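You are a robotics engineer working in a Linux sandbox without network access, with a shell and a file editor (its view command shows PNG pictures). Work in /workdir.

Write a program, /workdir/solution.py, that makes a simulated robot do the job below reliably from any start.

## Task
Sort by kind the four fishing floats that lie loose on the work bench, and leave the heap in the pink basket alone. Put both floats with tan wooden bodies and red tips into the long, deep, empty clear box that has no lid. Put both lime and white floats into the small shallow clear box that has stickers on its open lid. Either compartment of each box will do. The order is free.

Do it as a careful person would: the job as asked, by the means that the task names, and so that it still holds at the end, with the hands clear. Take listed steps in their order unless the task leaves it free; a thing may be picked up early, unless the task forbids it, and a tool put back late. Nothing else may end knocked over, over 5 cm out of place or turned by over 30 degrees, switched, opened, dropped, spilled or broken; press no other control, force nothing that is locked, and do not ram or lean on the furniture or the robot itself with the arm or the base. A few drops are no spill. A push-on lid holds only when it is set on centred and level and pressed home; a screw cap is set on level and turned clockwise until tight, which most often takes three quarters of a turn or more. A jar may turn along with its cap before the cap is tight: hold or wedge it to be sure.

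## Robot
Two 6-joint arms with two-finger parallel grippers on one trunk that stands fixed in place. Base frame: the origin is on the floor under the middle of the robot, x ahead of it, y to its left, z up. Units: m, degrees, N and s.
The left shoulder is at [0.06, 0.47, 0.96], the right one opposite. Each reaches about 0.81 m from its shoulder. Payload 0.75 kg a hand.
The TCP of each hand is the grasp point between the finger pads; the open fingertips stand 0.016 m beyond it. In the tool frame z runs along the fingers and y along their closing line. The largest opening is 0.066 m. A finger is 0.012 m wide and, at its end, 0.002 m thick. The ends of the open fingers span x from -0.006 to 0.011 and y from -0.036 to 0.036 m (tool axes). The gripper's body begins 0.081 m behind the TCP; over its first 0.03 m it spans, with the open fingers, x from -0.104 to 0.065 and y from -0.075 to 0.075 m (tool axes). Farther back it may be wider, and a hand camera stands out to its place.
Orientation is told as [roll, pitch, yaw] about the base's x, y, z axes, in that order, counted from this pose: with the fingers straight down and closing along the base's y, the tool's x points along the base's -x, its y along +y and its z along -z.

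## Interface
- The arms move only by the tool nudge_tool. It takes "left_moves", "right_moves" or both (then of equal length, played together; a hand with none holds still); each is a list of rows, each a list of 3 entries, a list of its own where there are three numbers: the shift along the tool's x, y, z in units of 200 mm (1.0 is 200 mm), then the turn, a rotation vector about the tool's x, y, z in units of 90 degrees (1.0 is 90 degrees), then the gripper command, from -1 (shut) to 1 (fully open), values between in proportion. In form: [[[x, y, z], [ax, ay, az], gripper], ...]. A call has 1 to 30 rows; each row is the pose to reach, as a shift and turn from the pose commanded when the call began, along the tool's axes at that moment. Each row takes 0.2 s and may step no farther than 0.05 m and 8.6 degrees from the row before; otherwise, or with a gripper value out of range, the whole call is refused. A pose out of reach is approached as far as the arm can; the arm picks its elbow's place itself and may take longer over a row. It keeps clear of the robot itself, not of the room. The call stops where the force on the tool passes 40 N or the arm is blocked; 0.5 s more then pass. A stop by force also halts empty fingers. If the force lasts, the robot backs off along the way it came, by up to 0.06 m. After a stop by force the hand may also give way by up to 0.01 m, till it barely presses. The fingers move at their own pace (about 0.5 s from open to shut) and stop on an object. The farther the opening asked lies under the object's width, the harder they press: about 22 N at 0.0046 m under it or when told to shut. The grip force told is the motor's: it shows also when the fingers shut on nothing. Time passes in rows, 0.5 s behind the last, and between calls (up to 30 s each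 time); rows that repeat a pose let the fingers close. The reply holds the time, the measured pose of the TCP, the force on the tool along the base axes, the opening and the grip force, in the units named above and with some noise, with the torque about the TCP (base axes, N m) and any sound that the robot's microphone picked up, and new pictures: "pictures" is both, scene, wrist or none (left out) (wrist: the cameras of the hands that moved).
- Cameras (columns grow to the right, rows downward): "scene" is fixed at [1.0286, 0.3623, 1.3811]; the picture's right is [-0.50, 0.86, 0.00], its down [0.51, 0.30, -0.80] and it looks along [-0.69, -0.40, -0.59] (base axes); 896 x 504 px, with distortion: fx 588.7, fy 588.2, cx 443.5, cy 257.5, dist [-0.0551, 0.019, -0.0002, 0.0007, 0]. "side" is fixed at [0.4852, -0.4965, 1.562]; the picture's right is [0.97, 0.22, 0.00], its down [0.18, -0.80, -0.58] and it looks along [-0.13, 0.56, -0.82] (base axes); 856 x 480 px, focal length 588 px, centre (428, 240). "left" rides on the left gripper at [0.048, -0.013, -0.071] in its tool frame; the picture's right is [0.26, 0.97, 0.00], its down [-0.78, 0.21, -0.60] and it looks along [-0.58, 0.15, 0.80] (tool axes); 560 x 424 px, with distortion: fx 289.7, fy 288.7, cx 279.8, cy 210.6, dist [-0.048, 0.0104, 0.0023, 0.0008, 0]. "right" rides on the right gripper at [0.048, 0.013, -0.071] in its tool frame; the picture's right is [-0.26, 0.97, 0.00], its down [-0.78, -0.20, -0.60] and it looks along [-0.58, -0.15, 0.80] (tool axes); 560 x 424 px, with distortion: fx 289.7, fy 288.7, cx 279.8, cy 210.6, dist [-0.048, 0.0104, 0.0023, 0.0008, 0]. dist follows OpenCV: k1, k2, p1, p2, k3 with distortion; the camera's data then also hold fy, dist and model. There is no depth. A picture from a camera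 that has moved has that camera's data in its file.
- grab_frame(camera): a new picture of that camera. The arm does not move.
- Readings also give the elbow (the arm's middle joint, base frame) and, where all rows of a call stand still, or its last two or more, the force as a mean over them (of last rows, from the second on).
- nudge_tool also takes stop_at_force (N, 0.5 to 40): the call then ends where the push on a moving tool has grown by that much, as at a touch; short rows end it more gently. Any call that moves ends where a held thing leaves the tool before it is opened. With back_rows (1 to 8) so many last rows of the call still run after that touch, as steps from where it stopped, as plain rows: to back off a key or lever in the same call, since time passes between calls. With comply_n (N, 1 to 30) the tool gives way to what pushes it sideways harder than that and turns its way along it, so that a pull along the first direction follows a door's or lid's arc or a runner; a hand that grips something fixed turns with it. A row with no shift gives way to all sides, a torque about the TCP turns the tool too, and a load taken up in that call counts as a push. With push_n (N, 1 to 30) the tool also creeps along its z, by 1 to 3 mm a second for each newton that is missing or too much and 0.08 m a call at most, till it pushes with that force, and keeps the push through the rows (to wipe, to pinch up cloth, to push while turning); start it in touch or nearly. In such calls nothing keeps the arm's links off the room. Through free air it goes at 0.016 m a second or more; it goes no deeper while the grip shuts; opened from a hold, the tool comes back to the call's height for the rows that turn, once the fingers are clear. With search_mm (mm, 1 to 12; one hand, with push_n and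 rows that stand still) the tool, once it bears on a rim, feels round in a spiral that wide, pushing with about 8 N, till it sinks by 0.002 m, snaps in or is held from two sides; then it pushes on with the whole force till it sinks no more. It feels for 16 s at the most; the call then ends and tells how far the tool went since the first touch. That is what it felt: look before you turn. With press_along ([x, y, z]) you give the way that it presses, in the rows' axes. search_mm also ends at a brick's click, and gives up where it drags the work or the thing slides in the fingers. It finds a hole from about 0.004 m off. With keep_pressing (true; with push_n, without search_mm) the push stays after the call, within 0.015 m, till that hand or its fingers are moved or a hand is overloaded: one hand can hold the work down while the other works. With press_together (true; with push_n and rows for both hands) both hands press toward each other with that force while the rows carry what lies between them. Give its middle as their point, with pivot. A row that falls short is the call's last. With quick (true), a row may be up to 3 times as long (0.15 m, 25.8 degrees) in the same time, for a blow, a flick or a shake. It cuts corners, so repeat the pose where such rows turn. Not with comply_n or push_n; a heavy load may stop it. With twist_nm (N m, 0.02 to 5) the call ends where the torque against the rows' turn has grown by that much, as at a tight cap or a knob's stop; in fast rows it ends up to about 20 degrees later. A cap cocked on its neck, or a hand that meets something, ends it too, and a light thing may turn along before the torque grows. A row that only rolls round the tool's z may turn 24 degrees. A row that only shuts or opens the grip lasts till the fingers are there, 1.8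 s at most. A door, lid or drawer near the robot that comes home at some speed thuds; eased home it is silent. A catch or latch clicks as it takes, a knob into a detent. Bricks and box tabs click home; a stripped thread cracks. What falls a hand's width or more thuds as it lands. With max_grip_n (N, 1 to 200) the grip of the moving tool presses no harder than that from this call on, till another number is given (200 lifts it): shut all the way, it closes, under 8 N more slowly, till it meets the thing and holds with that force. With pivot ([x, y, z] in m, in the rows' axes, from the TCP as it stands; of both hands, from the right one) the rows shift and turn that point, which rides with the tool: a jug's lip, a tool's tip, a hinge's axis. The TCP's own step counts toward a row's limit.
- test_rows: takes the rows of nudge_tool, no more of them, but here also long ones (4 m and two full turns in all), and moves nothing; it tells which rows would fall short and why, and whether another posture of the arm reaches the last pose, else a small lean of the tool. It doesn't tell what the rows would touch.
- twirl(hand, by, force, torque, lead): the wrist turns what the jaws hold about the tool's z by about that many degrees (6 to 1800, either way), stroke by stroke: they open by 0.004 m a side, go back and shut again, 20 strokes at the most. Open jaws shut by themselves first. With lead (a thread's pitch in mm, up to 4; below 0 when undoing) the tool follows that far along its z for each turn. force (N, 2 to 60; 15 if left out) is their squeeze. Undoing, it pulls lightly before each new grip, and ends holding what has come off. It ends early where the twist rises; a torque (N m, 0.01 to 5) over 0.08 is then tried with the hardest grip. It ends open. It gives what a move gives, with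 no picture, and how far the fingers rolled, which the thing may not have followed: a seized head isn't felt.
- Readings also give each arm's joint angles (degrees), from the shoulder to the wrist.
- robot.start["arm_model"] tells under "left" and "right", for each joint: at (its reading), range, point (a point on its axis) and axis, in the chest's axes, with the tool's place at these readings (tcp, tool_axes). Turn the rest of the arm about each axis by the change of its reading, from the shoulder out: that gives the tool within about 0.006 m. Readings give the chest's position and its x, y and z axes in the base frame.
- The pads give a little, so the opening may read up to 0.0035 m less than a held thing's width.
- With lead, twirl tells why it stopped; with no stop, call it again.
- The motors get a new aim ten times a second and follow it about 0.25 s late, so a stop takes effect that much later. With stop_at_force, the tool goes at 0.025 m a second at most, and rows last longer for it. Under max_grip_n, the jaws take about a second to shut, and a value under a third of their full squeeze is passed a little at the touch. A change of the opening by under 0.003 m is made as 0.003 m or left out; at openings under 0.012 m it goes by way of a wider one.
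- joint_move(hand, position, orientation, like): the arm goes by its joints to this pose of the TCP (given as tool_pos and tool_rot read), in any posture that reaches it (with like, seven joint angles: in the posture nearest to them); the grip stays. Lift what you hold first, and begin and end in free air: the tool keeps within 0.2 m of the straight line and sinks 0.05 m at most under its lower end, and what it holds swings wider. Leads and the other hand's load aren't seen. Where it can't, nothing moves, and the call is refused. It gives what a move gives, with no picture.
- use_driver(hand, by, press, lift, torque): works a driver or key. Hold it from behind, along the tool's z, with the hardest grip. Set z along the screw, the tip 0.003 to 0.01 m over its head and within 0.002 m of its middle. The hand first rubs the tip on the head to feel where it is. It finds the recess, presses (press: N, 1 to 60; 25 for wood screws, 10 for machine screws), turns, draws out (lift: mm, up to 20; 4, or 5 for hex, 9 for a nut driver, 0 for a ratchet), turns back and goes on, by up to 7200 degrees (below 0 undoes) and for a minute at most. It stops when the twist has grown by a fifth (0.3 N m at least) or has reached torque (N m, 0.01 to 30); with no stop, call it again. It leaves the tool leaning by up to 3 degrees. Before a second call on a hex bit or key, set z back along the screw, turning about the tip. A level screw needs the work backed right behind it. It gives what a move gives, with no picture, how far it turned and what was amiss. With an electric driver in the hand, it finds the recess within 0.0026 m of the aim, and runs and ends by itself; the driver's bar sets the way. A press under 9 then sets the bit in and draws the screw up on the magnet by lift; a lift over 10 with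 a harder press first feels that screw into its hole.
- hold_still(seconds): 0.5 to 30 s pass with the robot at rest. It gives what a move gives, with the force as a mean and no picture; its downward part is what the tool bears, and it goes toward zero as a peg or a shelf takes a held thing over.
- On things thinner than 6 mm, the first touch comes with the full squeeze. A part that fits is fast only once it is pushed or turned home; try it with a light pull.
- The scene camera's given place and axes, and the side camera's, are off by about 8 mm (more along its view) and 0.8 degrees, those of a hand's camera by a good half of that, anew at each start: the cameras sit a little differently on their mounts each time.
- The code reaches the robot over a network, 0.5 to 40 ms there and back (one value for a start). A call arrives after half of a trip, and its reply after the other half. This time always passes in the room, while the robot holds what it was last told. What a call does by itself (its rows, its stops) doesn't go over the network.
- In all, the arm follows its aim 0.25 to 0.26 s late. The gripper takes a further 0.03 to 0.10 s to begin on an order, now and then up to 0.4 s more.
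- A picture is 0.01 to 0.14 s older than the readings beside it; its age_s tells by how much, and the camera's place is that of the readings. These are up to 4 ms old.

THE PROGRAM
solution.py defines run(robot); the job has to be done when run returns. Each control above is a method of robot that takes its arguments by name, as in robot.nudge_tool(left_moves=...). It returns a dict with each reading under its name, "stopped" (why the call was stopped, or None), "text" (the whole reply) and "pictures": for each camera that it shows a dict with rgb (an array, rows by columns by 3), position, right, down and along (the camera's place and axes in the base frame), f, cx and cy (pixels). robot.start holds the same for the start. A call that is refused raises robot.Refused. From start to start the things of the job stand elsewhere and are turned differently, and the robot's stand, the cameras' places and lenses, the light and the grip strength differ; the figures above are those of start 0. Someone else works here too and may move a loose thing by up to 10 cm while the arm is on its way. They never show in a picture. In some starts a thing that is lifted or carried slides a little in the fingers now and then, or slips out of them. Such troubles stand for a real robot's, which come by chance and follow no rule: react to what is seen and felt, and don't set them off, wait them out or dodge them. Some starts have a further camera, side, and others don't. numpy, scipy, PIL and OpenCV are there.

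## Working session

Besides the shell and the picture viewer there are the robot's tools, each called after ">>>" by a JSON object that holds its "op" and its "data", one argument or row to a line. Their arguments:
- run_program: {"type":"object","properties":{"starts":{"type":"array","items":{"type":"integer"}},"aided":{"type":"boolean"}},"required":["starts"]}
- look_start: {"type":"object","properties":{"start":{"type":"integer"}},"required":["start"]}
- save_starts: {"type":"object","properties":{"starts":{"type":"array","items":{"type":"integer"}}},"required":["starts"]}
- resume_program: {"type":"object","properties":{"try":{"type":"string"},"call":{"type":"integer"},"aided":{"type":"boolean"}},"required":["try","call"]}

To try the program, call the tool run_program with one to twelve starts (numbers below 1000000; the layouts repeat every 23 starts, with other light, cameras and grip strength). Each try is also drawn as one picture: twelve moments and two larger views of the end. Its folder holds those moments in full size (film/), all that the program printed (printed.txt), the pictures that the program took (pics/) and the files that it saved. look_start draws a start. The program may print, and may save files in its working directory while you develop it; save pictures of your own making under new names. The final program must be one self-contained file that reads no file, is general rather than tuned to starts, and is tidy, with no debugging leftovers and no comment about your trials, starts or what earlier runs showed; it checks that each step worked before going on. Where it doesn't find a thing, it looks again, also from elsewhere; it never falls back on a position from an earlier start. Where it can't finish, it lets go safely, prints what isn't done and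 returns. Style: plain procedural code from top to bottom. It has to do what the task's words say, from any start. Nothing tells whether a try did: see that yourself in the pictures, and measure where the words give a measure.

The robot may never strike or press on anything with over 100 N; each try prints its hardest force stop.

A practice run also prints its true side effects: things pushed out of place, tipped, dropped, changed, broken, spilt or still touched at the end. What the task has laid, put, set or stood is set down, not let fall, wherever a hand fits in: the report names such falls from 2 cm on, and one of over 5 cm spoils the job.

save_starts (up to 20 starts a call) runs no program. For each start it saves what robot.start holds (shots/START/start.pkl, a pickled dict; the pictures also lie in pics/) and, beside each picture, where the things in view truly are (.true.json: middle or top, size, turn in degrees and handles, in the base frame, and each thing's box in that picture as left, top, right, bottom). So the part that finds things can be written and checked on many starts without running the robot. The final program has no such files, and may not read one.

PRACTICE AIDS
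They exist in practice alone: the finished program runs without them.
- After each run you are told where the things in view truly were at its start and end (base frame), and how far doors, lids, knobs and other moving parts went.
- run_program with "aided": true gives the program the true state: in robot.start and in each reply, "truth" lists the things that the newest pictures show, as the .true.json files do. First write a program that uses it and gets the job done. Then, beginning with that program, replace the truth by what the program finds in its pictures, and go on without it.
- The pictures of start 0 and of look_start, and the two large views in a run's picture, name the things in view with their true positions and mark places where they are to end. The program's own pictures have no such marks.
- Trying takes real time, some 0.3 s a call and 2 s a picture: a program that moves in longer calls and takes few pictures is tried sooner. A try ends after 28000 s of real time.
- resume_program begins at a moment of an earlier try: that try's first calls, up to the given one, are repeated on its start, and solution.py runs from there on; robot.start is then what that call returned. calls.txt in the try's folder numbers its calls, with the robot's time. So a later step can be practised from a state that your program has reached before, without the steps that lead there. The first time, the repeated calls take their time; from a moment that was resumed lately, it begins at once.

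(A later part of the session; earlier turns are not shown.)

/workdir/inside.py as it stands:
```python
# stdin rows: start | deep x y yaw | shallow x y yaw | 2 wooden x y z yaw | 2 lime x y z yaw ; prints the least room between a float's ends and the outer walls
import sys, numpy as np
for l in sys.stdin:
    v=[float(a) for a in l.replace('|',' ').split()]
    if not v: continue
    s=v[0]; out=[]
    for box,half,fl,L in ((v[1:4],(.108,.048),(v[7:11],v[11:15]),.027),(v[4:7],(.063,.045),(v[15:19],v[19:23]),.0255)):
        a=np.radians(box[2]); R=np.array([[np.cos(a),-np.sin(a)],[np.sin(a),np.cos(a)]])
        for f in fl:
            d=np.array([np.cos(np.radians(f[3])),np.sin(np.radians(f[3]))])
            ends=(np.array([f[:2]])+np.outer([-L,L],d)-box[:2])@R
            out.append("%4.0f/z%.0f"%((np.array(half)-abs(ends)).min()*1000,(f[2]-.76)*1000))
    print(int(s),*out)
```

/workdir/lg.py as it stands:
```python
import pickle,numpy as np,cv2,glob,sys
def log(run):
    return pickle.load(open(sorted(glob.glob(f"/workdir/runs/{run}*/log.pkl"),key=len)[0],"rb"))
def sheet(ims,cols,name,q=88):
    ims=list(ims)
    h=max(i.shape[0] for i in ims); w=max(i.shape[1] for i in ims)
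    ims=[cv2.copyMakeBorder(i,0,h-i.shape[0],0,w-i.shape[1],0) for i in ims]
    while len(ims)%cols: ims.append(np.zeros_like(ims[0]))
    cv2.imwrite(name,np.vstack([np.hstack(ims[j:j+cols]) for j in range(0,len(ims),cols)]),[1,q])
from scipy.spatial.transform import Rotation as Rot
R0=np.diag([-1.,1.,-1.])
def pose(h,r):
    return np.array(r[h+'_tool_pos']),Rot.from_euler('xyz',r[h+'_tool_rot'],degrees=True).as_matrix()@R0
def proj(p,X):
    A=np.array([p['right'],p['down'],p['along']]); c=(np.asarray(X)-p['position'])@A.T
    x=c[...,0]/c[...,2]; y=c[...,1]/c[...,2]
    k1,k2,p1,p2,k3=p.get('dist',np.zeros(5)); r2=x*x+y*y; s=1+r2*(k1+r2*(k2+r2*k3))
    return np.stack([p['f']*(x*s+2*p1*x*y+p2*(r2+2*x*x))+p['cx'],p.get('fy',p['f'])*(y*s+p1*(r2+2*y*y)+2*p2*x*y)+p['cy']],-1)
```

>>> {"op": "run_program", "data": {
  "starts": [139,140,141,142,143,145,146,147,148,149,150]
}}

```text
start 139: the program ran to its end; ended at 408 s after 181 calls; force stops 0; side effects: none; picture: runs/027_start139/film.png
truly, at the start (base frame, m): wooden float middle [0.567, 0.166, 0.766], turned 179.0 degrees; deep sorting box middle [0.622, 0.085, 0.791], turned -135.0 degrees; wooden float middle [0.442, 0.14, 0.766], turned -99.0 degrees; large lime float middle [0.424, -0.037, 0.767], turned -109.0 degrees; labelled sorting box middle [0.529, -0.104, 0.775], turned -150.0 degrees; large lime float middle [0.294, -0.019, 0.767], turned -88.0 degrees; labelled sorting box lid middle [0.574, -0.184, 0.785], turned to 179.5 degrees (shut 0.0, open 182.0)
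truly, at the end (base frame, m): wooden float middle [0.604, 0.042, 0.769], turned 143.0 degrees; deep sorting box middle [0.622, 0.085, 0.791], turned -135.0 degrees; wooden float middle [0.58, 0.025, 0.769], turned -51.0 degrees; large lime float middle [0.556, -0.082, 0.77], turned -118.0 degrees; labelled sorting box middle [0.529, -0.104, 0.775], turned -150.0 degrees; large lime float middle [0.506, -0.124, 0.77], turned -118.0 degrees; dish cloth middle [0.474, -0.575, 0.801], its own corners [[0.465, -0.41, 0.801], [0.312, -0.578, 0.802], [0.481, -0.733, 0.801], [0.633, -0.565, 0.801]], 100% lying open; labelled sorting box lid middle [0.574, -0.184, 0.785], turned to 179.5 degrees (shut 0.0, open 182.0); test glass middle [0.707, -0.311, 0.822], turned -135.0 degrees
truly, parts that move: labelled sorting box lid turns from 0 (shut) to 182 (open) degrees: 179.5 at the start, 179.5 to 179.5 on the way, 179.5 at the end; scale tare button slides from 0 (shut) to 2 (open) mm: -0 at the start, -0 to -0 on the way, -0 at the end; swivel box lid turns from 0 (shut) to 182 (open) degrees: -0 at the start, -0 to -0 on the way, -0 at the end
a wooden float is set down in the deep box
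a lime float is set down in the shallow box
a lime float is set down in the shallow box
a wooden float is set down in the deep box
sorted: 2 of 2 wooden floats in the deep box, 2 of 2 lime floats in the shallow box

start 140: the program ran to its end; ended at 384 s after 179 calls; force stops 0; side effects: none; picture: runs/027_start140/film.png
truly, at the start (base frame, m): wooden float middle [0.561, 0.213, 0.766], turned 6.0 degrees; deep sorting box middle [0.622, 0.085, 0.791], turned -135.0 degrees; wooden float middle [0.509, 0.126, 0.766], turned 50.0 degrees; large lime float middle [0.413, 0.096, 0.767], turned -121.0 degrees; labelled sorting box middle [0.496, -0.168, 0.775], turned -106.0 degrees; large lime float middle [0.313, -0.056, 0.767], turned 111.0 degrees; labelled sorting box lid middle [0.584, -0.194, 0.785], turned to 179.5 degrees (shut 0.0, open 182.0); white jar lid middle [0.654, -0.046, 0.767], turned -135.0 degrees
truly, at the end (base frame, m): wooden float middle [0.588, 0.033, 0.769], turned -45.0 degrees; deep sorting box middle [0.622, 0.085, 0.791], turned -135.0 degrees; wooden float middle [0.611, 0.05, 0.769], turned 138.0 degrees; large lime float middle [0.475, -0.2, 0.77], turned -140.0 degrees; labelled sorting box middle [0.496, -0.168, 0.775], turned -106.0 degrees; large lime float middle [0.505, -0.139, 0.77], turned -21.0 degrees; dish cloth middle [0.474, -0.575, 0.801], its own corners [[0.465, -0.41, 0.801], [0.312, -0.578, 0.802], [0.481, -0.733, 0.801], [0.633, -0.565, 0.801]], 100% lying open; labelled sorting box lid middle [0.584, -0.194, 0.785], turned to 179.5 degrees (shut 0.0, open 182.0); test glass middle [0.707, -0.311, 0.822], turned -135.0 degrees
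truly, parts that move: labelled sorting box lid turns from 0 (shut) to 182 (open) degrees: 179.5 at the start, 179.5 to 179.5 on the way, 179.5 at the end; scale tare button slides from 0 (shut) to 2 (open) mm: -0 at the start, -0 to -0 on the way, -0 at the end; swivel box lid turns from 0 (shut) to 182 (open) degrees: -0 at the start, -0 to -0 on the way, -0 at the end
a lime float is set down in the shallow box
a wooden float is set down in the deep box
a wooden float is set down in the deep box
a lime float is set down in the shallow box
sorted: 2 of 2 wooden floats in the deep box, 2 of 2 lime floats in the shallow box

start 141: the program ran to its end; ended at 378 s after 178 calls; force stops 0; side effects: none; picture: runs/027_start141/film.png
truly, at the start (base frame, m): wooden float middle [0.61, 0.206, 0.766], turned -113.0 degrees; deep sorting box middle [0.622, 0.085, 0.791], turned -135.0 degrees; wooden float middle [0.495, 0.205, 0.766], turned 57.0 degrees; large lime float middle [0.444, -0.06, 0.767], turned 10.0 degrees; labelled sorting box middle [0.516, -0.164, 0.775], turned -134.0 degrees; large lime float middle [0.283, -0.048, 0.767], turned 142.0 degrees; labelled sorting box lid middle [0.583, -0.227, 0.785], turned to 179.5 degrees (shut 0.0, open 182.0); white jar lid middle [0.654, -0.046, 0.767], turned -135.0 degrees
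truly, at the end (base frame, m): wooden float middle [0.587, 0.031, 0.769], turned -46.0 degrees; deep sorting box middle [0.622, 0.085, 0.791], turned -135.0 degrees; wooden float middle [0.605, 0.045, 0.769], turned -42.0 degrees; large lime float middle [0.487, -0.18, 0.77], turned 132.0 degrees; labelled sorting box middle [0.516, -0.164, 0.775], turned -133.0 degrees; large lime float middle [0.536, -0.133, 0.77], turned -160.0 degrees; dish cloth middle [0.474, -0.575, 0.801], its own corners [[0.465, -0.41, 0.801], [0.312, -0.578, 0.802], [0.481, -0.733, 0.801], [0.633, -0.565, 0.801]], 100% lying open; labelled sorting box lid middle [0.582, -0.227, 0.785], turned to 179.6 degrees (shut 0.0, open 182.0); test glass middle [0.707, -0.311, 0.822], turned -135.0 degrees
truly, parts that move: labelled sorting box lid turns from 0 (shut) to 182 (open) degrees: 179.5 at the start, 179.5 to 179.6 on the way, 179.6 at the end; scale tare button slides from 0 (shut) to 2 (open) mm: -0 at the start, -0 to -0 on the way, -0 at the end; swivel box lid turns from 0 (shut) to 182 (open) degrees: -0 at the start, -0 to -0 on the way, -0 at the end
a lime float is set down in the shallow box
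a wooden float is set down in the deep box
a lime float is set down in the shallow box
a wooden float is set down in the deep box
sorted: 2 of 2 wooden floats in the deep box, 2 of 2 lime floats in the shallow box

start 142: the program ran to its end; ended at 382 s after 175 calls; force stops 0; side effects: none; picture: runs/027_start142/film.png
truly, at the start (base frame, m): wooden float middle [0.581, 0.173, 0.766], turned 18.0 degrees; deep sorting box middle [0.617, 0.084, 0.791], turned 46.0 degrees; wooden float middle [0.488, 0.108, 0.766], turned 47.0 degrees; large lime float middle [0.459, 0.006, 0.767], turned 67.0 degrees; labelled sorting box middle [0.468, -0.101, 0.775], turned -128.0 degrees; large lime float middle [0.361, 0.007, 0.767], turned 115.0 degrees; labelled sorting box lid middle [0.54, -0.158, 0.785], turned to 179.5 degrees (shut 0.0, open 182.0); white jar lid middle [0.654, -0.046, 0.767], turned -135.0 degrees
truly, at the end (base frame, m): wooden float middle [0.6, 0.05, 0.769], turned -48.0 degrees; deep sorting box middle [0.617, 0.084, 0.791], turned 46.0 degrees; wooden float middle [0.587, 0.032, 0.769], turned -46.0 degrees; large lime float middle [0.492, -0.076, 0.77], turned -48.0 degrees; labelled sorting box middle [0.468, -0.101, 0.775], turned -128.0 degrees; large lime float middle [0.452, -0.141, 0.77], turned -43.0 degrees; dish cloth middle [0.474, -0.575, 0.801], its own corners [[0.465, -0.41, 0.801], [0.312, -0.578, 0.802], [0.481, -0.733, 0.801], [0.633, -0.565, 0.801]], 100% lying open; labelled sorting box lid middle [0.54, -0.158, 0.785], turned to 179.5 degrees (shut 0.0, open 182.0); test glass middle [0.707, -0.311, 0.822], turned -135.0 degrees
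truly, parts that move: labelled sorting box lid turns from 0 (shut) to 182 (open) degrees: 179.5 at the start, 179.5 to 179.5 on the way, 179.5 at the end; scale tare button slides from 0 (shut) to 2 (open) mm: -0 at the start, -0 to -0 on the way, -0 at the end; swivel box lid turns from 0 (shut) to 182 (open) degrees: -0 at the start, -0 to -0 on the way, -0 at the end
a wooden float is set down in the deep box
a lime float is set down in the shallow box
a wooden float is set down in the deep box
a lime float is set down in the shallow box
sorted: 2 of 2 wooden floats in the deep box, 2 of 2 lime floats in the shallow box

start 143: the program ran to its end; ended at 382 s after 180 calls; force stops 0; side effects: none; picture: runs/027_start143/film.png
truly, at the start (base frame, m): wooden float middle [0.534, 0.111, 0.766], turned -140.0 degrees; deep sorting box middle [0.622, 0.085, 0.791], turned -135.0 degrees; wooden float middle [0.411, 0.103, 0.766], turned 91.0 degrees; large lime float middle [0.423, -0.038, 0.767], turned -152.0 degrees; labelled sorting box middle [0.549, -0.164, 0.775], turned -145.0 degrees; large lime float middle [0.338, -0.05, 0.767], turned 59.0 degrees; labelled sorting box lid middle [0.602, -0.24, 0.785], turned to 179.5 degrees (shut 0.0, open 182.0); white jar lid middle [0.654, -0.046, 0.767], turned -135.0 degrees
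truly, at the end (base frame, m): wooden float middle [0.59, 0.05, 0.769], turned -61.0 degrees; deep sorting box middle [0.622, 0.085, 0.791], turned -135.0 degrees; wooden float middle [0.618, 0.057, 0.769], turned -38.0 degrees; large lime float middle [0.518, -0.169, 0.77], turned -174.0 degrees; labelled sorting box middle [0.549, -0.164, 0.775], turned -145.0 degrees; large lime float middle [0.53, -0.197, 0.77], turned 0.0 degrees; dish cloth middle [0.474, -0.575, 0.801], its own corners [[0.465, -0.41, 0.801], [0.312, -0.577, 0.802], [0.481, -0.733, 0.801], [0.634, -0.565, 0.801]], 100% lying open; labelled sorting box lid middle [0.602, -0.24, 0.785], turned to 179.5 degrees (shut 0.0, open 182.0)
truly, parts that move: labelled sorting box lid turns from 0 (shut) to 182 (open) degrees: 179.5 at the start, 179.5 to 179.5 on the way, 179.5 at the end; scale tare button slides from 0 (shut) to 2 (open) mm: -0 at the start, -0 to -0 on the way, -0 at the end; swivel box lid turns from 0 (shut) to 182 (open) degrees: -0 at the start, -0 to -0 on the way, -0 at the end; top right small parts cabinet drawer slides from 0 (shut) to 117 (open) mm: 0 at the start, 0 to 0 on the way, 0 at the end
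a lime float is set down in the shallow box
a wooden float is set down in the deep box
a lime float is set down in the shallow box
a wooden float is set down in the deep box
sorted: 2 of 2 wooden floats in the deep box, 2 of 2 lime floats in the shallow box

start 145: the program ran to its end; ended at 473 s after 215 calls; force stops 0; side effects: none; picture: runs/027_start145/film.png
truly, at the start (base frame, m): wooden float middle [0.631, 0.333, 0.766], turned 172.0 degrees; deep sorting box middle [0.658, 0.12, 0.791], turned -135.0 degrees; wooden float middle [0.611, 0.249, 0.766], turned 27.0 degrees; large lime float middle [0.524, 0.047, 0.767], turned -34.0 degrees; labelled sorting box middle [0.507, -0.132, 0.775], turned -134.0 degrees; large lime float middle [0.377, 0.061, 0.767], turned 113.0 degrees; labelled sorting box lid middle [0.574, -0.196, 0.785], turned to 179.5 degrees (shut 0.0, open 182.0); white jar lid middle [0.689, -0.01, 0.767], turned -135.0 degrees
truly, at the end (base frame, m): wooden float middle [0.628, 0.072, 0.769], turned 138.0 degrees; deep sorting box middle [0.658, 0.12, 0.791], turned -135.0 degrees; wooden float middle [0.642, 0.091, 0.769], turned 119.0 degrees; large lime float middle [0.54, -0.124, 0.77], turned -175.0 degrees; labelled sorting box middle [0.507, -0.132, 0.775], turned -134.0 degrees; large lime float middle [0.489, -0.155, 0.77], turned -165.0 degrees; dish cloth middle [0.51, -0.54, 0.801], its own corners [[0.5, -0.374, 0.801], [0.348, -0.542, 0.802], [0.516, -0.697, 0.801], [0.669, -0.53, 0.801]], 100% lying open; labelled sorting box lid middle [0.574, -0.196, 0.785], turned to 179.5 degrees (shut 0.0, open 182.0)
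truly, parts that move: labelled sorting box lid turns from 0 (shut) to 182 (open) degrees: 179.5 at the start, 179.5 to 179.5 on the way, 179.5 at the end; scale tare button slides from 0 (shut) to 2 (open) mm: -0 at the start, -0 to -0 on the way, -0 at the end; swivel box lid turns from 0 (shut) to 182 (open) degrees: -0 at the start, -0 to -0 on the way, -0 at the end
a wooden float is set down in the deep box
a wooden float is set down in the deep box
a lime float is set down in the shallow box
a lime float is set down for the other hand
a lime float is set down in the shallow box
sorted: 2 of 2 wooden floats in the deep box, 2 of 2 lime floats in the shallow box

start 146: the program ran to its end; ended at 403 s after 176 calls; force stops 0; side effects: none; picture: runs/027_start146/film.png
truly, at the start (base frame, m): wooden float middle [0.656, 0.255, 0.766], turned -52.0 degrees; deep sorting box middle [0.658, 0.12, 0.791], turned -135.0 degrees; wooden float middle [0.527, 0.239, 0.766], turned -121.0 degrees; large lime float middle [0.436, 0.087, 0.767], turned -71.0 degrees; labelled sorting box middle [0.469, -0.132, 0.775], turned 138.0 degrees; large lime float middle [0.364, -0.065, 0.767], turned -107.0 degrees; labelled sorting box lid middle [0.408, -0.201, 0.785], turned to 179.5 degrees (shut 0.0, open 182.0)
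truly, at the end (base frame, m): wooden float middle [0.63, 0.073, 0.769], turned -44.0 degrees; deep sorting box middle [0.657, 0.121, 0.791], turned -135.0 degrees; wooden float middle [0.647, 0.089, 0.769], turned -47.0 degrees; large lime float middle [0.435, -0.106, 0.77], turned -174.0 degrees; labelled sorting box middle [0.47, -0.128, 0.775], turned 139.0 degrees; large lime float middle [0.489, -0.157, 0.77], turned 162.0 degrees; labelled sorting box lid middle [0.409, -0.197, 0.785], turned to 179.6 degrees (shut 0.0, open 182.0); dish cloth middle [0.509, -0.54, 0.801], its own corners [[0.5, -0.374, 0.801], [0.348, -0.542, 0.802], [0.516, -0.698, 0.801], [0.669, -0.53, 0.801]], 100% lying open
truly, parts that move: labelled sorting box lid turns from 0 (shut) to 182 (open) degrees: 179.5 at the start, 179.5 to 179.6 on the way, 179.6 at the end; scale tare button slides from 0 (shut) to 2 (open) mm: -0 at the start, -0 to -0 on the way, -0 at the end; swivel box lid turns from 0 (shut) to 182 (open) degrees: -0 at the start, -0 to -0 on the way, -0 at the end
a lime float is set down in the shallow box
a wooden float is set down in the deep box
a wooden float is set down in the deep box
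a lime float is set down in the shallow box
sorted: 2 of 2 wooden floats in the deep box, 2 of 2 lime floats in the shallow box

start 147: the program ran to its end; ended at 374 s after 179 calls; force stops 0; side effects: none; picture: runs/027_start147/film.png
truly, at the start (base frame, m): wooden float middle [0.568, 0.263, 0.766], turned 54.0 degrees; deep sorting box middle [0.622, 0.085, 0.791], turned -135.0 degrees; wooden float middle [0.561, 0.193, 0.766], turned -45.0 degrees; large lime float middle [0.481, 0.035, 0.767], turned 138.0 degrees; labelled sorting box middle [0.453, -0.093, 0.775], turned 170.0 degrees; large lime float middle [0.316, -0.054, 0.767], turned -78.0 degrees; labelled sorting box lid middle [0.438, -0.184, 0.785], turned to 179.5 degrees (shut 0.0, open 182.0)
truly, at the end (base frame, m): wooden float middle [0.59, 0.032, 0.769], turned 129.0 degrees; deep sorting box middle [0.622, 0.085, 0.791], turned -135.0 degrees; wooden float middle [0.61, 0.051, 0.769], turned -45.0 degrees; large lime float middle [0.42, -0.114, 0.77], turned 140.0 degrees; labelled sorting box middle [0.453, -0.093, 0.775], turned 170.0 degrees; large lime float middle [0.43, -0.079, 0.77], turned -92.0 degrees; dish cloth middle [0.474, -0.575, 0.801], its own corners [[0.465, -0.41, 0.801], [0.312, -0.577, 0.802], [0.481, -0.733, 0.801], [0.634, -0.565, 0.801]], 100% lying open; labelled sorting box lid middle [0.438, -0.184, 0.785], turned to 179.9 degrees (shut 0.0, open 182.0); test glass middle [0.707, -0.311, 0.822], turned -135.0 degrees
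truly, parts that move: labelled sorting box lid turns from 0 (shut) to 182 (open) degrees: 179.5 at the start, 179.5 to 179.9 on the way, 179.9 at the end; scale tare button slides from 0 (shut) to 2 (open) mm: -0 at the start, -0 to -0 on the way, -0 at the end; swivel box lid turns from 0 (shut) to 182 (open) degrees: -0 at the start, -0 to -0 on the way, -0 at the end
a lime float is set down in the shallow box
a wooden float is set down in the deep box
a wooden float is set down in the deep box
a lime float is set down in the shallow box
sorted: 2 of 2 wooden floats in the deep box, 2 of 2 lime floats in the shallow box

start 148: the program ran to its end; ended at 480 s after 214 calls; force stops 0; side effects: none; picture: runs/027_start148/film.png
truly, at the start (base frame, m): wooden float middle [0.596, 0.226, 0.766], turned -116.0 degrees; deep sorting box middle [0.658, 0.12, 0.791], turned -135.0 degrees; wooden float middle [0.514, 0.168, 0.766], turned -87.0 degrees; large lime float middle [0.516, 0.061, 0.767], turned -11.0 degrees; labelled sorting box middle [0.545, -0.112, 0.775], turned 14.0 degrees; large lime float middle [0.334, -0.014, 0.767], turned -32.0 degrees; labelled sorting box lid middle [0.523, -0.022, 0.785], turned to 179.5 degrees (shut 0.0, open 182.0); white jar lid middle [0.689, -0.011, 0.767], turned -135.0 degrees
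truly, at the end (base frame, m): wooden float middle [0.634, 0.086, 0.769], turned 130.0 degrees; deep sorting box middle [0.658, 0.12, 0.791], turned -135.0 degrees; wooden float middle [0.624, 0.07, 0.769], turned -42.0 degrees; large lime float middle [0.574, -0.085, 0.77], turned -138.0 degrees; labelled sorting box middle [0.545, -0.112, 0.775], turned 14.0 degrees; large lime float middle [0.519, -0.122, 0.77], turned 161.0 degrees; dish cloth middle [0.509, -0.54, 0.801], its own corners [[0.5, -0.374, 0.801], [0.348, -0.542, 0.802], [0.516, -0.698, 0.801], [0.669, -0.53, 0.801]], 100% lying open
truly, parts that move: labelled sorting box lid turns from 0 (shut) to 182 (open) degrees: 179.5 at the start, 179.5 to 179.5 on the way, 179.5 at the end; scale tare button slides from 0 (shut) to 2 (open) mm: -0 at the start, -0 to -0 on the way, -0 at the end; swivel box lid turns from 0 (shut) to 182 (open) degrees: -0 at the start, -0 to -0 on the way, -0 at the end
a lime float is set down in the shallow box
a wooden float is set down in the deep box
a wooden float is set down in the deep box
a lime float is set down for the other hand
a lime float is set down in the shallow box
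sorted: 2 of 2 wooden floats in the deep box, 2 of 2 lime floats in the shallow box

start 149: the program ran to its end; ended at 378 s after 177 calls; force stops 0; side effects: none; picture: runs/027_start149/film.png
truly, at the start (base frame, m): wooden float middle [0.635, 0.233, 0.766], turned 94.0 degrees; deep sorting box middle [0.622, 0.085, 0.791], turned -135.0 degrees; wooden float middle [0.5, 0.162, 0.766], turned -102.0 degrees; large lime float middle [0.441, 0.085, 0.767], turned -147.0 degrees; labelled sorting box middle [0.51, -0.178, 0.775], turned 89.0 degrees; large lime float middle [0.353, -0.011, 0.767], turned -11.0 degrees; labelled sorting box lid middle [0.418, -0.176, 0.785], turned to 179.5 degrees (shut 0.0, open 182.0); white jar lid middle [0.654, -0.046, 0.767], turned -135.0 degrees
truly, at the end (base frame, m): wooden float middle [0.606, 0.051, 0.769], turned 132.0 degrees; deep sorting box middle [0.622, 0.085, 0.791], turned -135.0 degrees; wooden float middle [0.595, 0.035, 0.769], turned 140.0 degrees; large lime float middle [0.502, -0.151, 0.77], turned -129.0 degrees; labelled sorting box middle [0.51, -0.178, 0.775], turned 89.0 degrees; large lime float middle [0.501, -0.204, 0.77], turned 3.0 degrees; dish cloth middle [0.474, -0.575, 0.801], its own corners [[0.465, -0.41, 0.801], [0.312, -0.578, 0.802], [0.481, -0.733, 0.801], [0.633, -0.565, 0.801]], 100% lying open; labelled sorting box lid middle [0.418, -0.176, 0.785], turned to 179.5 degrees (shut 0.0, open 182.0); test glass middle [0.707, -0.311, 0.822], turned -135.0 degrees
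truly, parts that move: labelled sorting box lid turns from 0 (shut) to 182 (open) degrees: 179.5 at the start, 179.5 to 179.5 on the way, 179.5 at the end; scale tare button slides from 0 (shut) to 2 (open) mm: -0 at the start, -0 to -0 on the way, -0 at the end; swivel box lid turns from 0 (shut) to 182 (open) degrees: -0 at the start, -0 to -0 on the way, -0 at the end
a lime float is set down in the shallow box
a wooden float is set down in the deep box
a wooden float is set down in the deep box
a lime float is set down in the shallow box
sorted: 2 of 2 wooden floats in the deep box, 2 of 2 lime floats in the shallow box

start 150: the program ran to its end; ended at 420 s after 191 calls; force stops 0; side effects: none; picture: runs/027_start150/film.png
truly, at the start (base frame, m): wooden float middle [0.592, 0.21, 0.766], turned -21.0 degrees; deep sorting box middle [0.638, 0.108, 0.791], turned 41.0 degrees; wooden float middle [0.532, 0.195, 0.766], turned 90.0 degrees; large lime float middle [0.368, 0.001, 0.767], turned 43.0 degrees; labelled sorting box middle [0.456, -0.175, 0.775], turned -77.0 degrees; large lime float middle [0.277, -0.011, 0.767], turned -137.0 degrees; labelled sorting box lid middle [0.545, -0.153, 0.785], turned to 179.5 degrees (shut 0.0, open 182.0)
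truly, at the end (base frame, m): wooden float middle [0.628, 0.079, 0.769], turned -50.0 degrees; deep sorting box middle [0.638, 0.108, 0.791], turned 41.0 degrees; wooden float middle [0.609, 0.061, 0.769], turned 130.0 degrees; large lime float middle [0.457, -0.208, 0.77], turned 67.0 degrees; labelled sorting box middle [0.456, -0.175, 0.775], turned -77.0 degrees; large lime float middle [0.444, -0.141, 0.77], turned -163.0 degrees; dish cloth middle [0.474, -0.575, 0.801], its own corners [[0.465, -0.41, 0.801], [0.312, -0.577, 0.802], [0.481, -0.733, 0.801], [0.634, -0.565, 0.801]], 100% lying open; labelled sorting box lid middle [0.545, -0.153, 0.785], turned to 179.5 degrees (shut 0.0, open 182.0); test glass middle [0.707, -0.311, 0.822], turned -135.0 degrees
truly, parts that move: labelled sorting box lid turns from 0 (shut) to 182 (open) degrees: 179.5 at the start, 179.5 to 179.5 on the way, 179.5 at the end; scale tare button slides from 0 (shut) to 2 (open) mm: -0 at the start, -0 to -0 on the way, -0 at the end; swivel box lid turns from 0 (shut) to 182 (open) degrees: -0 at the start, -0 to -0 on the way, -0 at the end
a lime float is set down in the shallow box
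a wooden float is set down in the deep box
setback: the lime float isn't where it was
a wooden float is set down in the deep box
a lime float is set down in the shallow box
sorted: 2 of 2 wooden floats in the deep box, 2 of 2 lime floats in the shallow box
```

```bash
cd /workdir && python3 inside.py <<'E'
139 .622 .085 -135 .529 -.104 -150 .604 .042 .769 143 .58 .025 .769 -51 .556 -.082 .77 -118 .506 -.124 .77 -118
140 .622 .085 -135 .496 -.168 -106 .588 .033 .769 -45 .611 .05 .769 138 .475 -.2 .77 -140 .505 -.139 .77 -21
141 .622 .085 -135 .516 -.164 -133 .587 .031 .769 -46 .605 .045 .769 -42 .487 -.18 .77 132 .536 -.133 .77 -160
142 .617 .084 46 .468 -.101 -128 .6 .05 .769 -48 .587 .032 .769 -46 .492 -.076 .77 -48 .452 -.141 .77 -43
143 .622 .085 -135 .549 -.164 -145 .59 .05 .769 -61 .618 .057 .769 -38 .518 -.169 .77 -174 .53 -.197 .77 0
145 .658 .12 -135 .507 -.132 -134 .628 .072 .769 138 .642 .091 .769 119 .54 -.124 .77 -175 .489 -.155 .77 -165
146 .657 .121 -135 .47 -.128 139 .63 .073 .769 -44 .647 .089 .769 -47 .435 -.106 .77 -174 .489 -.157 .77 162
147 .622 .085 -135 .453 -.093 170 .59 .032 .769 129 .61 .051 .769 -45 .42 -.114 .77 140 .43 -.079 .77 -92
148 .658 .12 -135 .545 -.112 14 .634 .086 .769 130 .624 .07 .769 -42 .574 -.085 .77 -138 .519 -.122 .77 161
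149 .622 .085 -135 .51 -.178 89 .606 .051 .769 132 .595 .035 .769 140 .502 -.151 .77 -129 .501 -.204 .77 3
150 .638 .108 41 .456 -.175 -77 .628 .079 .769 -50 .609 .061 .769 130 .457 -.208 .77 67 .444 -.141 .77 -163
E
cmp solution.py final_run025.py && echo final-in-place; grep -n "open(\|truth\|pickle\|imwrite\|start [0-9]" solution.py; ls runs/027_start150/pics | grep png | tr '\n' ' '
```

```text
139    4/z9    8/z9    7/z10   11/z10
140    8/z9    4/z9    5/z10   19/z10
141    8/z9    5/z9    9/z10    4/z10
142   10/z9    6/z9   16/z10    8/z10
143   20/z9    4/z9   12/z10    8/z10
145    8/z9   13/z9   10/z10   12/z10
146    6/z9    5/z9    5/z10    6/z10
147    6/z9    5/z9    6/z10   10/z10
148   14/z9   10/z9    6/z10   14/z10
149    8/z9    5/z9   16/z10   11/z10
150    6/z9    5/z9   10/z10   16/z10
final-in-place
000_left.png 000_right.png 000_scene.png 000_side.png 006_scene.png 007_side.png 010_left.png 012_left.png 016_left.png 020_right.png 023_right.png 027_right.png 030_scene.png 031_side.png 034_right.png 036_right.png 048_right.png 052_scene.png 053_side.png 054_right.png 070_right.png 072_scene.png 073_side.png 076_left.png 078_left.png 090_left.png 092_scene.png 093_side.png 094_left.png 113_left.png 116_scene.png 117_side.png 120_right.png 122_scene.png 123_side.png 126_left.png 128_left.png 139_left.png 141_scene.png 142_side.png 143_left.png 161_left.png 164_scene.png 165_side.png 167_left.png 171_right.png 173_right.png 177_right.png 179_right.png 182_right.png 192_right.png 196_scene.png 197_side.png 198_right.png 212_right.png 214_scene.png 215_side.png 217_left.png 221_right.png 
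```

View /workdir/runs/027_start150/film.png

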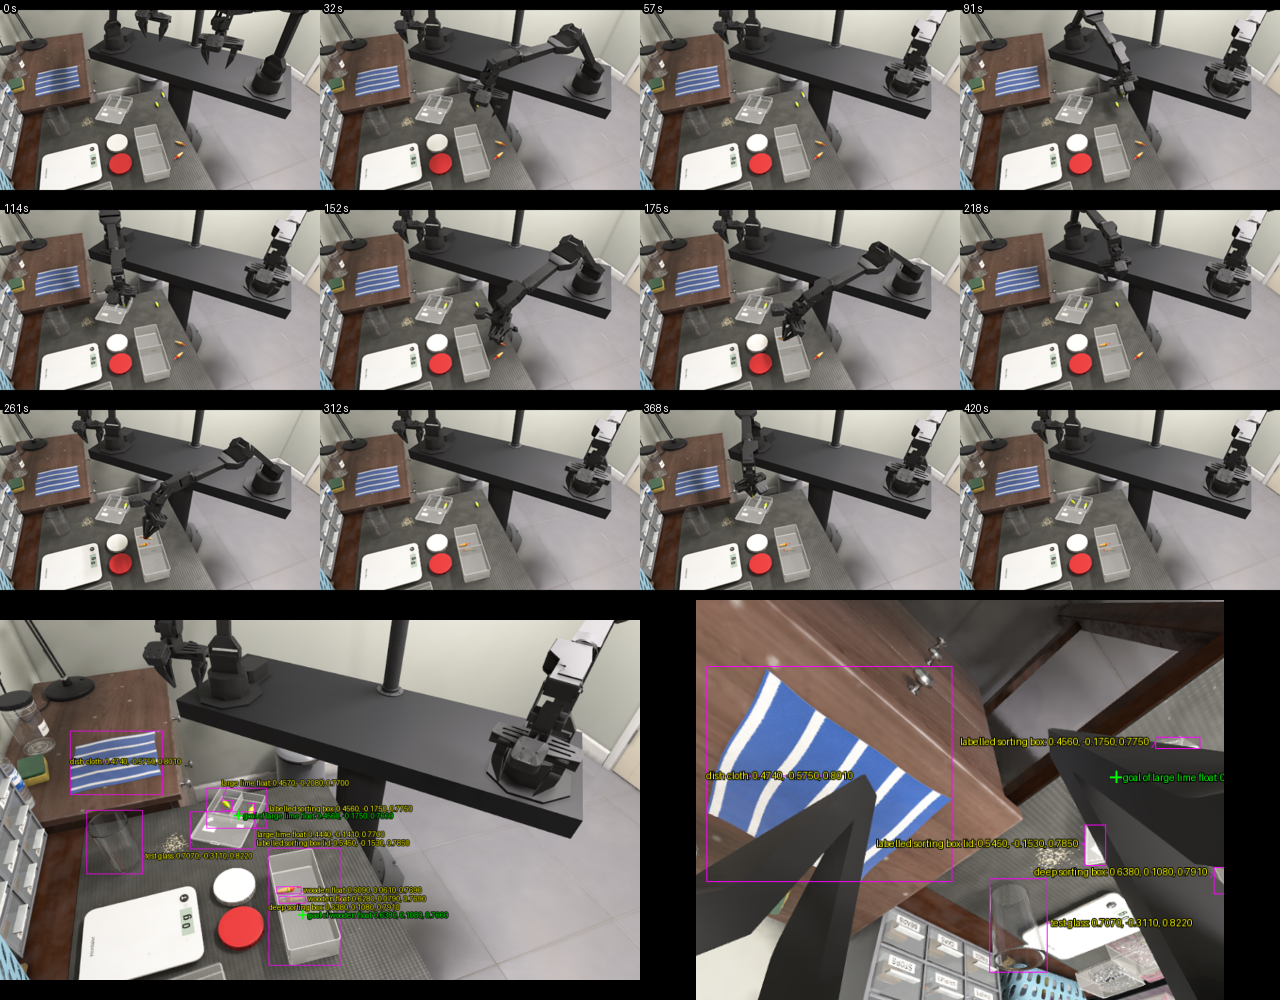

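```bash
cd /workdir && python3 -c "
from PIL import Image
n=['117_side','123_side','120_right','171_right','173_right','177_right','179_right','182_right']
W=Image.new('RGB',(1680,424*2+470))
for i,k in enumerate(n[:2]):
    W.paste(Image.open(f'runs/027_start150/pics/{k}.png').convert('RGB').resize((840,470)),(i*840,0))
for i,k in enumerate(n[2:]):
    W.paste(Image.open(f'runs/027_start150/pics/{k}.png').convert('RGB'),((i%3)*560,470+(i//3)*424))
W.save('view_150_gone.png')
"
```

```text
(no output)
```

View /workdir/view_150_gone.png

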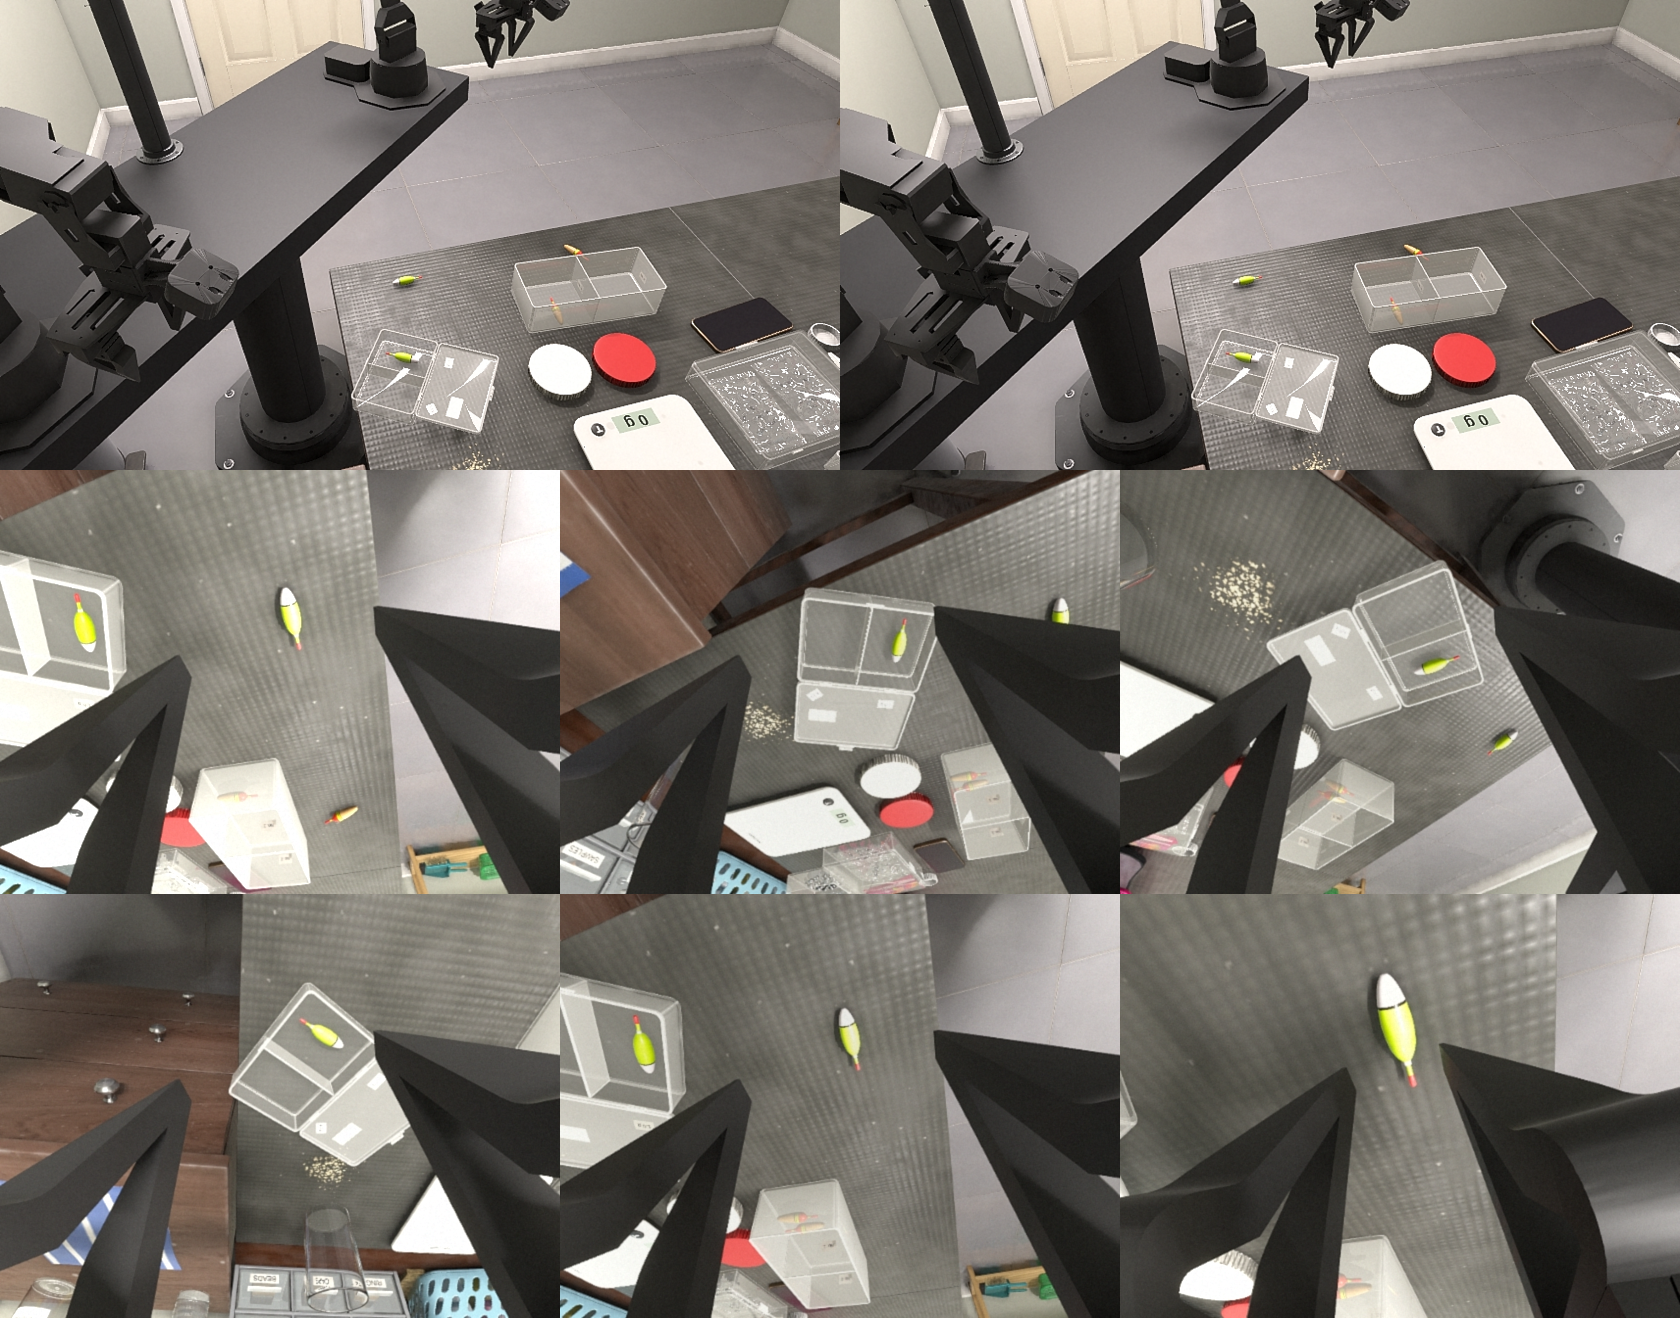

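```bash
cd /workdir && grep -n "^def \|^# ---" solution.py | sed -n 1,140p; cat rp.py; cat t28.py; cat runs/027_start150/pics/120_right.json
```

```text
12:# ------------------------------------------------------------------ the things (metres, radians)
50:# ------------------------------------------------------------------ the robot
94:# ------------------------------------------------------------------ the unknowns and how well they are known
110:def first_beliefs():
117:def new_world(start):
134:def forget(world, name, value):
142:def slopes(function, x, slots):
153:def absorb(world, misfit, names):
168:# ------------------------------------------------------------------ geometry and kinematics
170:def turn_by(vector):
174:def turn_of(matrix):
178:def wrap(angle):
182:def unit(v):
186:def level(yaw):
191:def heading(v):
195:def tool_axes(yaw, roll=0.0, pitch=0.0):
201:def arm_errors(world, hand, x=None):
207:def shoulder(world, hand):
211:def forward(world, hand, q):
227:def inverse(world, hand, tcp, axes, seed):
241:def spin_of(world, hand, tcp, axes):
248:def pose_at(world, hand, q, x=None):
255:def posture(world, hand, tcp, axes):
264:def wrist_distance(world, hand, tcp, axes):
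268:def read_pose(reading, hand):
273:def read_joints(world, hand):
279:def true_pose(world, hand):
283:def finger_points(opening, z):
291:def float_balls(kind, centre, axis):
297:def gap_between(one, other):
304:def box_pose(world, box, x=None):
310:def box_holding(world, point):
319:def is_over_lid(world, point):
326:def resting_place(world, centre):
331:# ------------------------------------------------------------------ cameras
333:def project(camera, points):
345:def sample(image, pixels, outside=0.0):
353:def displaced(camera, change):
358:def seen_from(camera, origin, axes):
363:def make_shot(world, name, picture):
389:def mounted_camera(world, shot, x):
394:def camera_of(world, shot, x=None):
404:def mask_fingers(world, shot):
415:def plan_view(camera, area, height, cell):
422:def around(point, radius):
426:# ------------------------------------------------------------------ fitting outlines to pictures
428:def cut_up(lines, length, widths=0.0):
437:def rim_outline(box):
448:def finger_outline(opening):
457:def ridge_strength(middle, one_side, other_side):
465:def cross_cuts(shot, camera, outline, reach):
489:def align_outline(world, shot, camera, outline, cov):
523:def trace_outline(shot, camera, outline):
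544:def trace_misfit(trace, camera):
548:def calibrate_mount(world, shots):
561:# ------------------------------------------------------------------ finding the boxes
563:def box_camera(world, shot, box, x=None):
567:def camera_in(camera, pose):
572:def sticker_strength(shot, camera):
580:def haze_strength(shot, camera, box):
594:def extra_score(shot, camera, box):
599:def match_box(world, shot, box, camera, cov):
608:def match_known_box(world, shot, box):
621:def strip_means(image, direction, shift):
629:def box_guesses(shot, camera, box, area):
664:def clashes(world, box, pose):
671:def is_uncalibrated(world, shot):
675:def search_box(world, shot, box, area):
692:def is_whole_box(trace):
697:def bears_out(trace):
703:def absorb_box(world, shot, box, trace):
710:def observe_box(world, shot, box):
728:# ------------------------------------------------------------------ finding the floats
730:def float_pattern(kind):
747:def float_likeness(shot, camera, kind, centres, directions):
764:def refine(world, score, tries, spread, rounds, strains=6, brood=15, shrink=0.65):
779:def fit_lying_float(world, shot, camera, kind, spot):
800:def masked(shot, camera, one):
811:def fit_patch(world, shot, camera, spot):
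832:def higher_up(camera, point, rise):
838:def explain_patch(world, shot, camera, spot):
852:def see_floats(world, shot, area):
869:def distinct(floats, apart):
879:def see_held_float(world, shot, held):
899:# ------------------------------------------------------------------ moving the arms
901:def leads(world, hand, q):
907:def take_over(robot, world):
923:def send(robot, world, hand, commands, **options):
941:def commands_for(world, hand, aims):
957:def drive(robot, world, hand, aims):
972:def relax(robot, world, hand):
980:def set_fingers(robot, world, hand, opening):
987:def is_holding(world, hand):
991:def line(world, hand, start, end):
1005:def lean_to_reach(world, hand, pose, pivot, reach):
1016:def above(pose, height):
1020:def raised(world, hand, pose, height):
1026:def follow(robot, world, hand, corners):
1036:def travel(robot, world, hand, goal, height=TRAVEL_HEIGHT):
1044:def lower(robot, world, hand, goal):
1062:def park(robot, world, hand):
1068:# ------------------------------------------------------------------ planning where the hand fits
1070:def finger_balls(opening, z, held):
1082:def drop_below(axes, opening, held):
1088:def block_distance(points, low, high):
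1094:def wall_room(box, along, across):
1100:def clearance(world, tcp, axes, opening, held=None, inside=None):
1128:def excess(value, limit, scale):
1132:def pose_cost(world, hand, tcp, axes, opening, held, inside):
1144:def cost_of(plan):
1148:def cheapest(world, costs, low, high, near):
1166:def leaning_axes(world, hand, points, spin, sideways, outward):
1179:def plan_grasp(world, hand, target, flip, near=None):
1201:def plan_sidestep(world, grasp):
1210:def room_to_lie(world, kind, centres, yaws):
1221:def plan_release(world, hand, held, box, spot=None, near=None):
1257:def other_hand(hand):
1261:def plan_handover(world, hand, held, origin):
1280:def plan_transfer(world, target):
1296:def carry_height(world, hand, goal, held):
1307:# ------------------------------------------------------------------ looking
1309:def take_shot(robot, world, name):
1313:def digest(world, shot, boxes=tuple(BOXES)):
1324:def go_to_view(robot, world, hand, point, spin=0.0, ahead=0.11, distance=0.2):
1333:def shots_from_all_round(robot, world, hands):
1342:def fixed_shots(robot, world):
1348:def nearest_hand(world, point):
1352:def find_boxes(robot, world, shots):
1373:def calibrate(robot, world, hand):
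1390:def is_home(world, one):
1394:def remoteness(world, one):
1400:def note_floats(world, shot, area):
1408:def count_in_box(robot, world, kind, wanted):
1424:def find_strays(robot, world):
1446:# ------------------------------------------------------------------ moving one float
1448:def look_for(robot, world, hand, target, radius):
1460:def has_moved(one, earlier):
1465:def close_in(robot, world, target):
1495:def pinch(robot, world, grasp):
1523:def check_hold(robot, world, hand):
import sys,cv2,numpy as np,functools
from lg import sheet
import lg
import sol as S
from sol import DEG
np.set_printoptions(suppress=True,linewidth=220,precision=2)
@functools.lru_cache(3)
def log(run): return lg.log(run)
def at(run,n,name=None):
    L=log(run); w=S.new_world(L[0][2])
    for k in range(n+1):
        if 'left_tool_pos' in L[k][2]: w['reading']=L[k][2]
    s=L[n][3]
    if s and len(s['x'])==len(w['x']):
        w['x']=s['x'].copy(); w['found']=set(s['found']); w['calibrated']=set(s['calibrated'])
        if s['cov'] is not None: w['cov']=s['cov'].copy()
    w['held']=s and s['held']
    ps=L[n][2]['pictures']; name=name or list(ps)[0]
    p=dict(ps[name],rgb=cv2.imdecode(ps[name]['rgb'],1))
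    shot=S.make_shot(w,name,p)
    if name in S.HANDS: S.mask_fingers(w,shot)
    return w,shot,p['rgb'][...,::-1].copy()
def truth(run,n):
    T={}
    L=log(run)
    return L[n][2].get('truth') or []
def dots(im,px,col,z=1,r=2):
    for p in px:
        if np.isfinite(p).all() and abs(p).max()<5000: cv2.circle(im,tuple(np.rint((p+.5)*z-.5).astype(int).tolist()),r,col,-1)
def draw_trace(im,tr,box,z=1):
    dots(im,S.project(tr['camera'],S.rim_outline(box)[0]),(0,0,255),z)
    if tr['count']: dots(im,tr['pixels'],(0,200,0),z)
if __name__=='__main__':
    ims=[]
    for n in map(int,sys.argv[3:]):
        w,shot,im=at(sys.argv[1],n); box=sys.argv[2]
        tr=S.match_known_box(w,shot,box); z=1.5
        im=cv2.resize(im,None,fx=z,fy=z)
        dots(im,S.project(S.box_camera(w,shot,box),S.rim_outline(box)[0]),(255,0,0),z,1)
        draw_trace(im,tr,box,z); cv2.putText(im,f"{n} {tr['count']}/{tr['expected']}",(5,20),0,.6,(0,0,0),2); ims.append(im[:420])
    sheet(ims,2,'v.jpg')
import sys,time,glob,os,pickle,numpy as np
import rp,lg,sol as S,sol_old as O
from sol import DEG
from scipy.optimize import linear_sum_assignment as lsa
lg.log=lambda run: pickle.load(open(f'/workdir/runs/{run}/log.pkl','rb'))
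def fl(f): return '%s(%d,%d) %.0f L%.2f S%.1f'%(f['kind'][0],*(f['centre'][:2]*1000),f['yaw']/DEG%360,f['likeness'],f['strength'])
tot={}
for run in sys.argv[1:]:
    L=rp.log(run)
    for n,(name,kw,r,s) in enumerate(L[:260]):
        if name!='grab_frame' or len(s['calibrated'])<2 or any(s['held'].values()): continue
        w,shot,im=rp.at(run,n)
        T=[t for t in r.get('truth') or [] if 'float' in t['name']]
        for M in (O,S):
            a=M.see_floats(w,shot,S.WORK_AREA)
            C=np.array([[np.hypot(*(f['centre'][:2]-t['centre'][:2]))+(('lime' in t['name'])!=(f['kind']=='lime')) for t in T] for f in a]).reshape(len(a),len(T))
            i,j=lsa(np.minimum(C,.03)); ok=C[i,j]<0.028
            k=tot.setdefault((M.__name__,shot['name'] in S.HANDS),[0,0,0,0]); k[0]+=len(T); k[1]+=int(ok.sum()); k[2]+=len(a)-int(ok.sum())
            flips=[fl(a[p]) for p,q in zip(i[ok],j[ok]) if np.cos(a[p]['yaw']-T[q]['yaw']*DEG)<0.8]; k[3]+=len(flips)
            if M is S and shot['name'] in S.HANDS:
                cam=S.camera_of(w,shot)
                for q,t in enumerate(T):
                    px=S.project(cam,np.array(t['centre'])+np.outer([-.015,0,.015],S.level(np.array(t['yaw']*DEG))))
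                    if q not in j[ok] and np.linalg.norm(cam['position']-t['centre'])<0.28 and S.sample(shot['clear'],px).min()>.99: print(run,n,'MISS',t['name'],t['centre'],flush=True)
            if M is S:
                bad=[fl(f) for q,f in enumerate(a) if q not in i[ok]]
                if bad: print(run,n,shot['name'],'FALSE',bad,[np.round(np.array(t['centre'][:2])*1000).astype(int).tolist() for t in T],flush=True)
print(tot)
{"position": [0.2957, -0.0616, 0.9757], "right": [-0.4691, 0.8817, 0.0494], "down": [0.7379, 0.3606, 0.5705], "along": [0.4851, 0.3041, -0.8199], "f": 289.7, "cx": 279.8, "cy": 210.6, "fy": 288.7, "dist": [-0.048, 0.0104, 0.0023, 0.0008, 0], "model": "radial", "age_s": 0.112}
```

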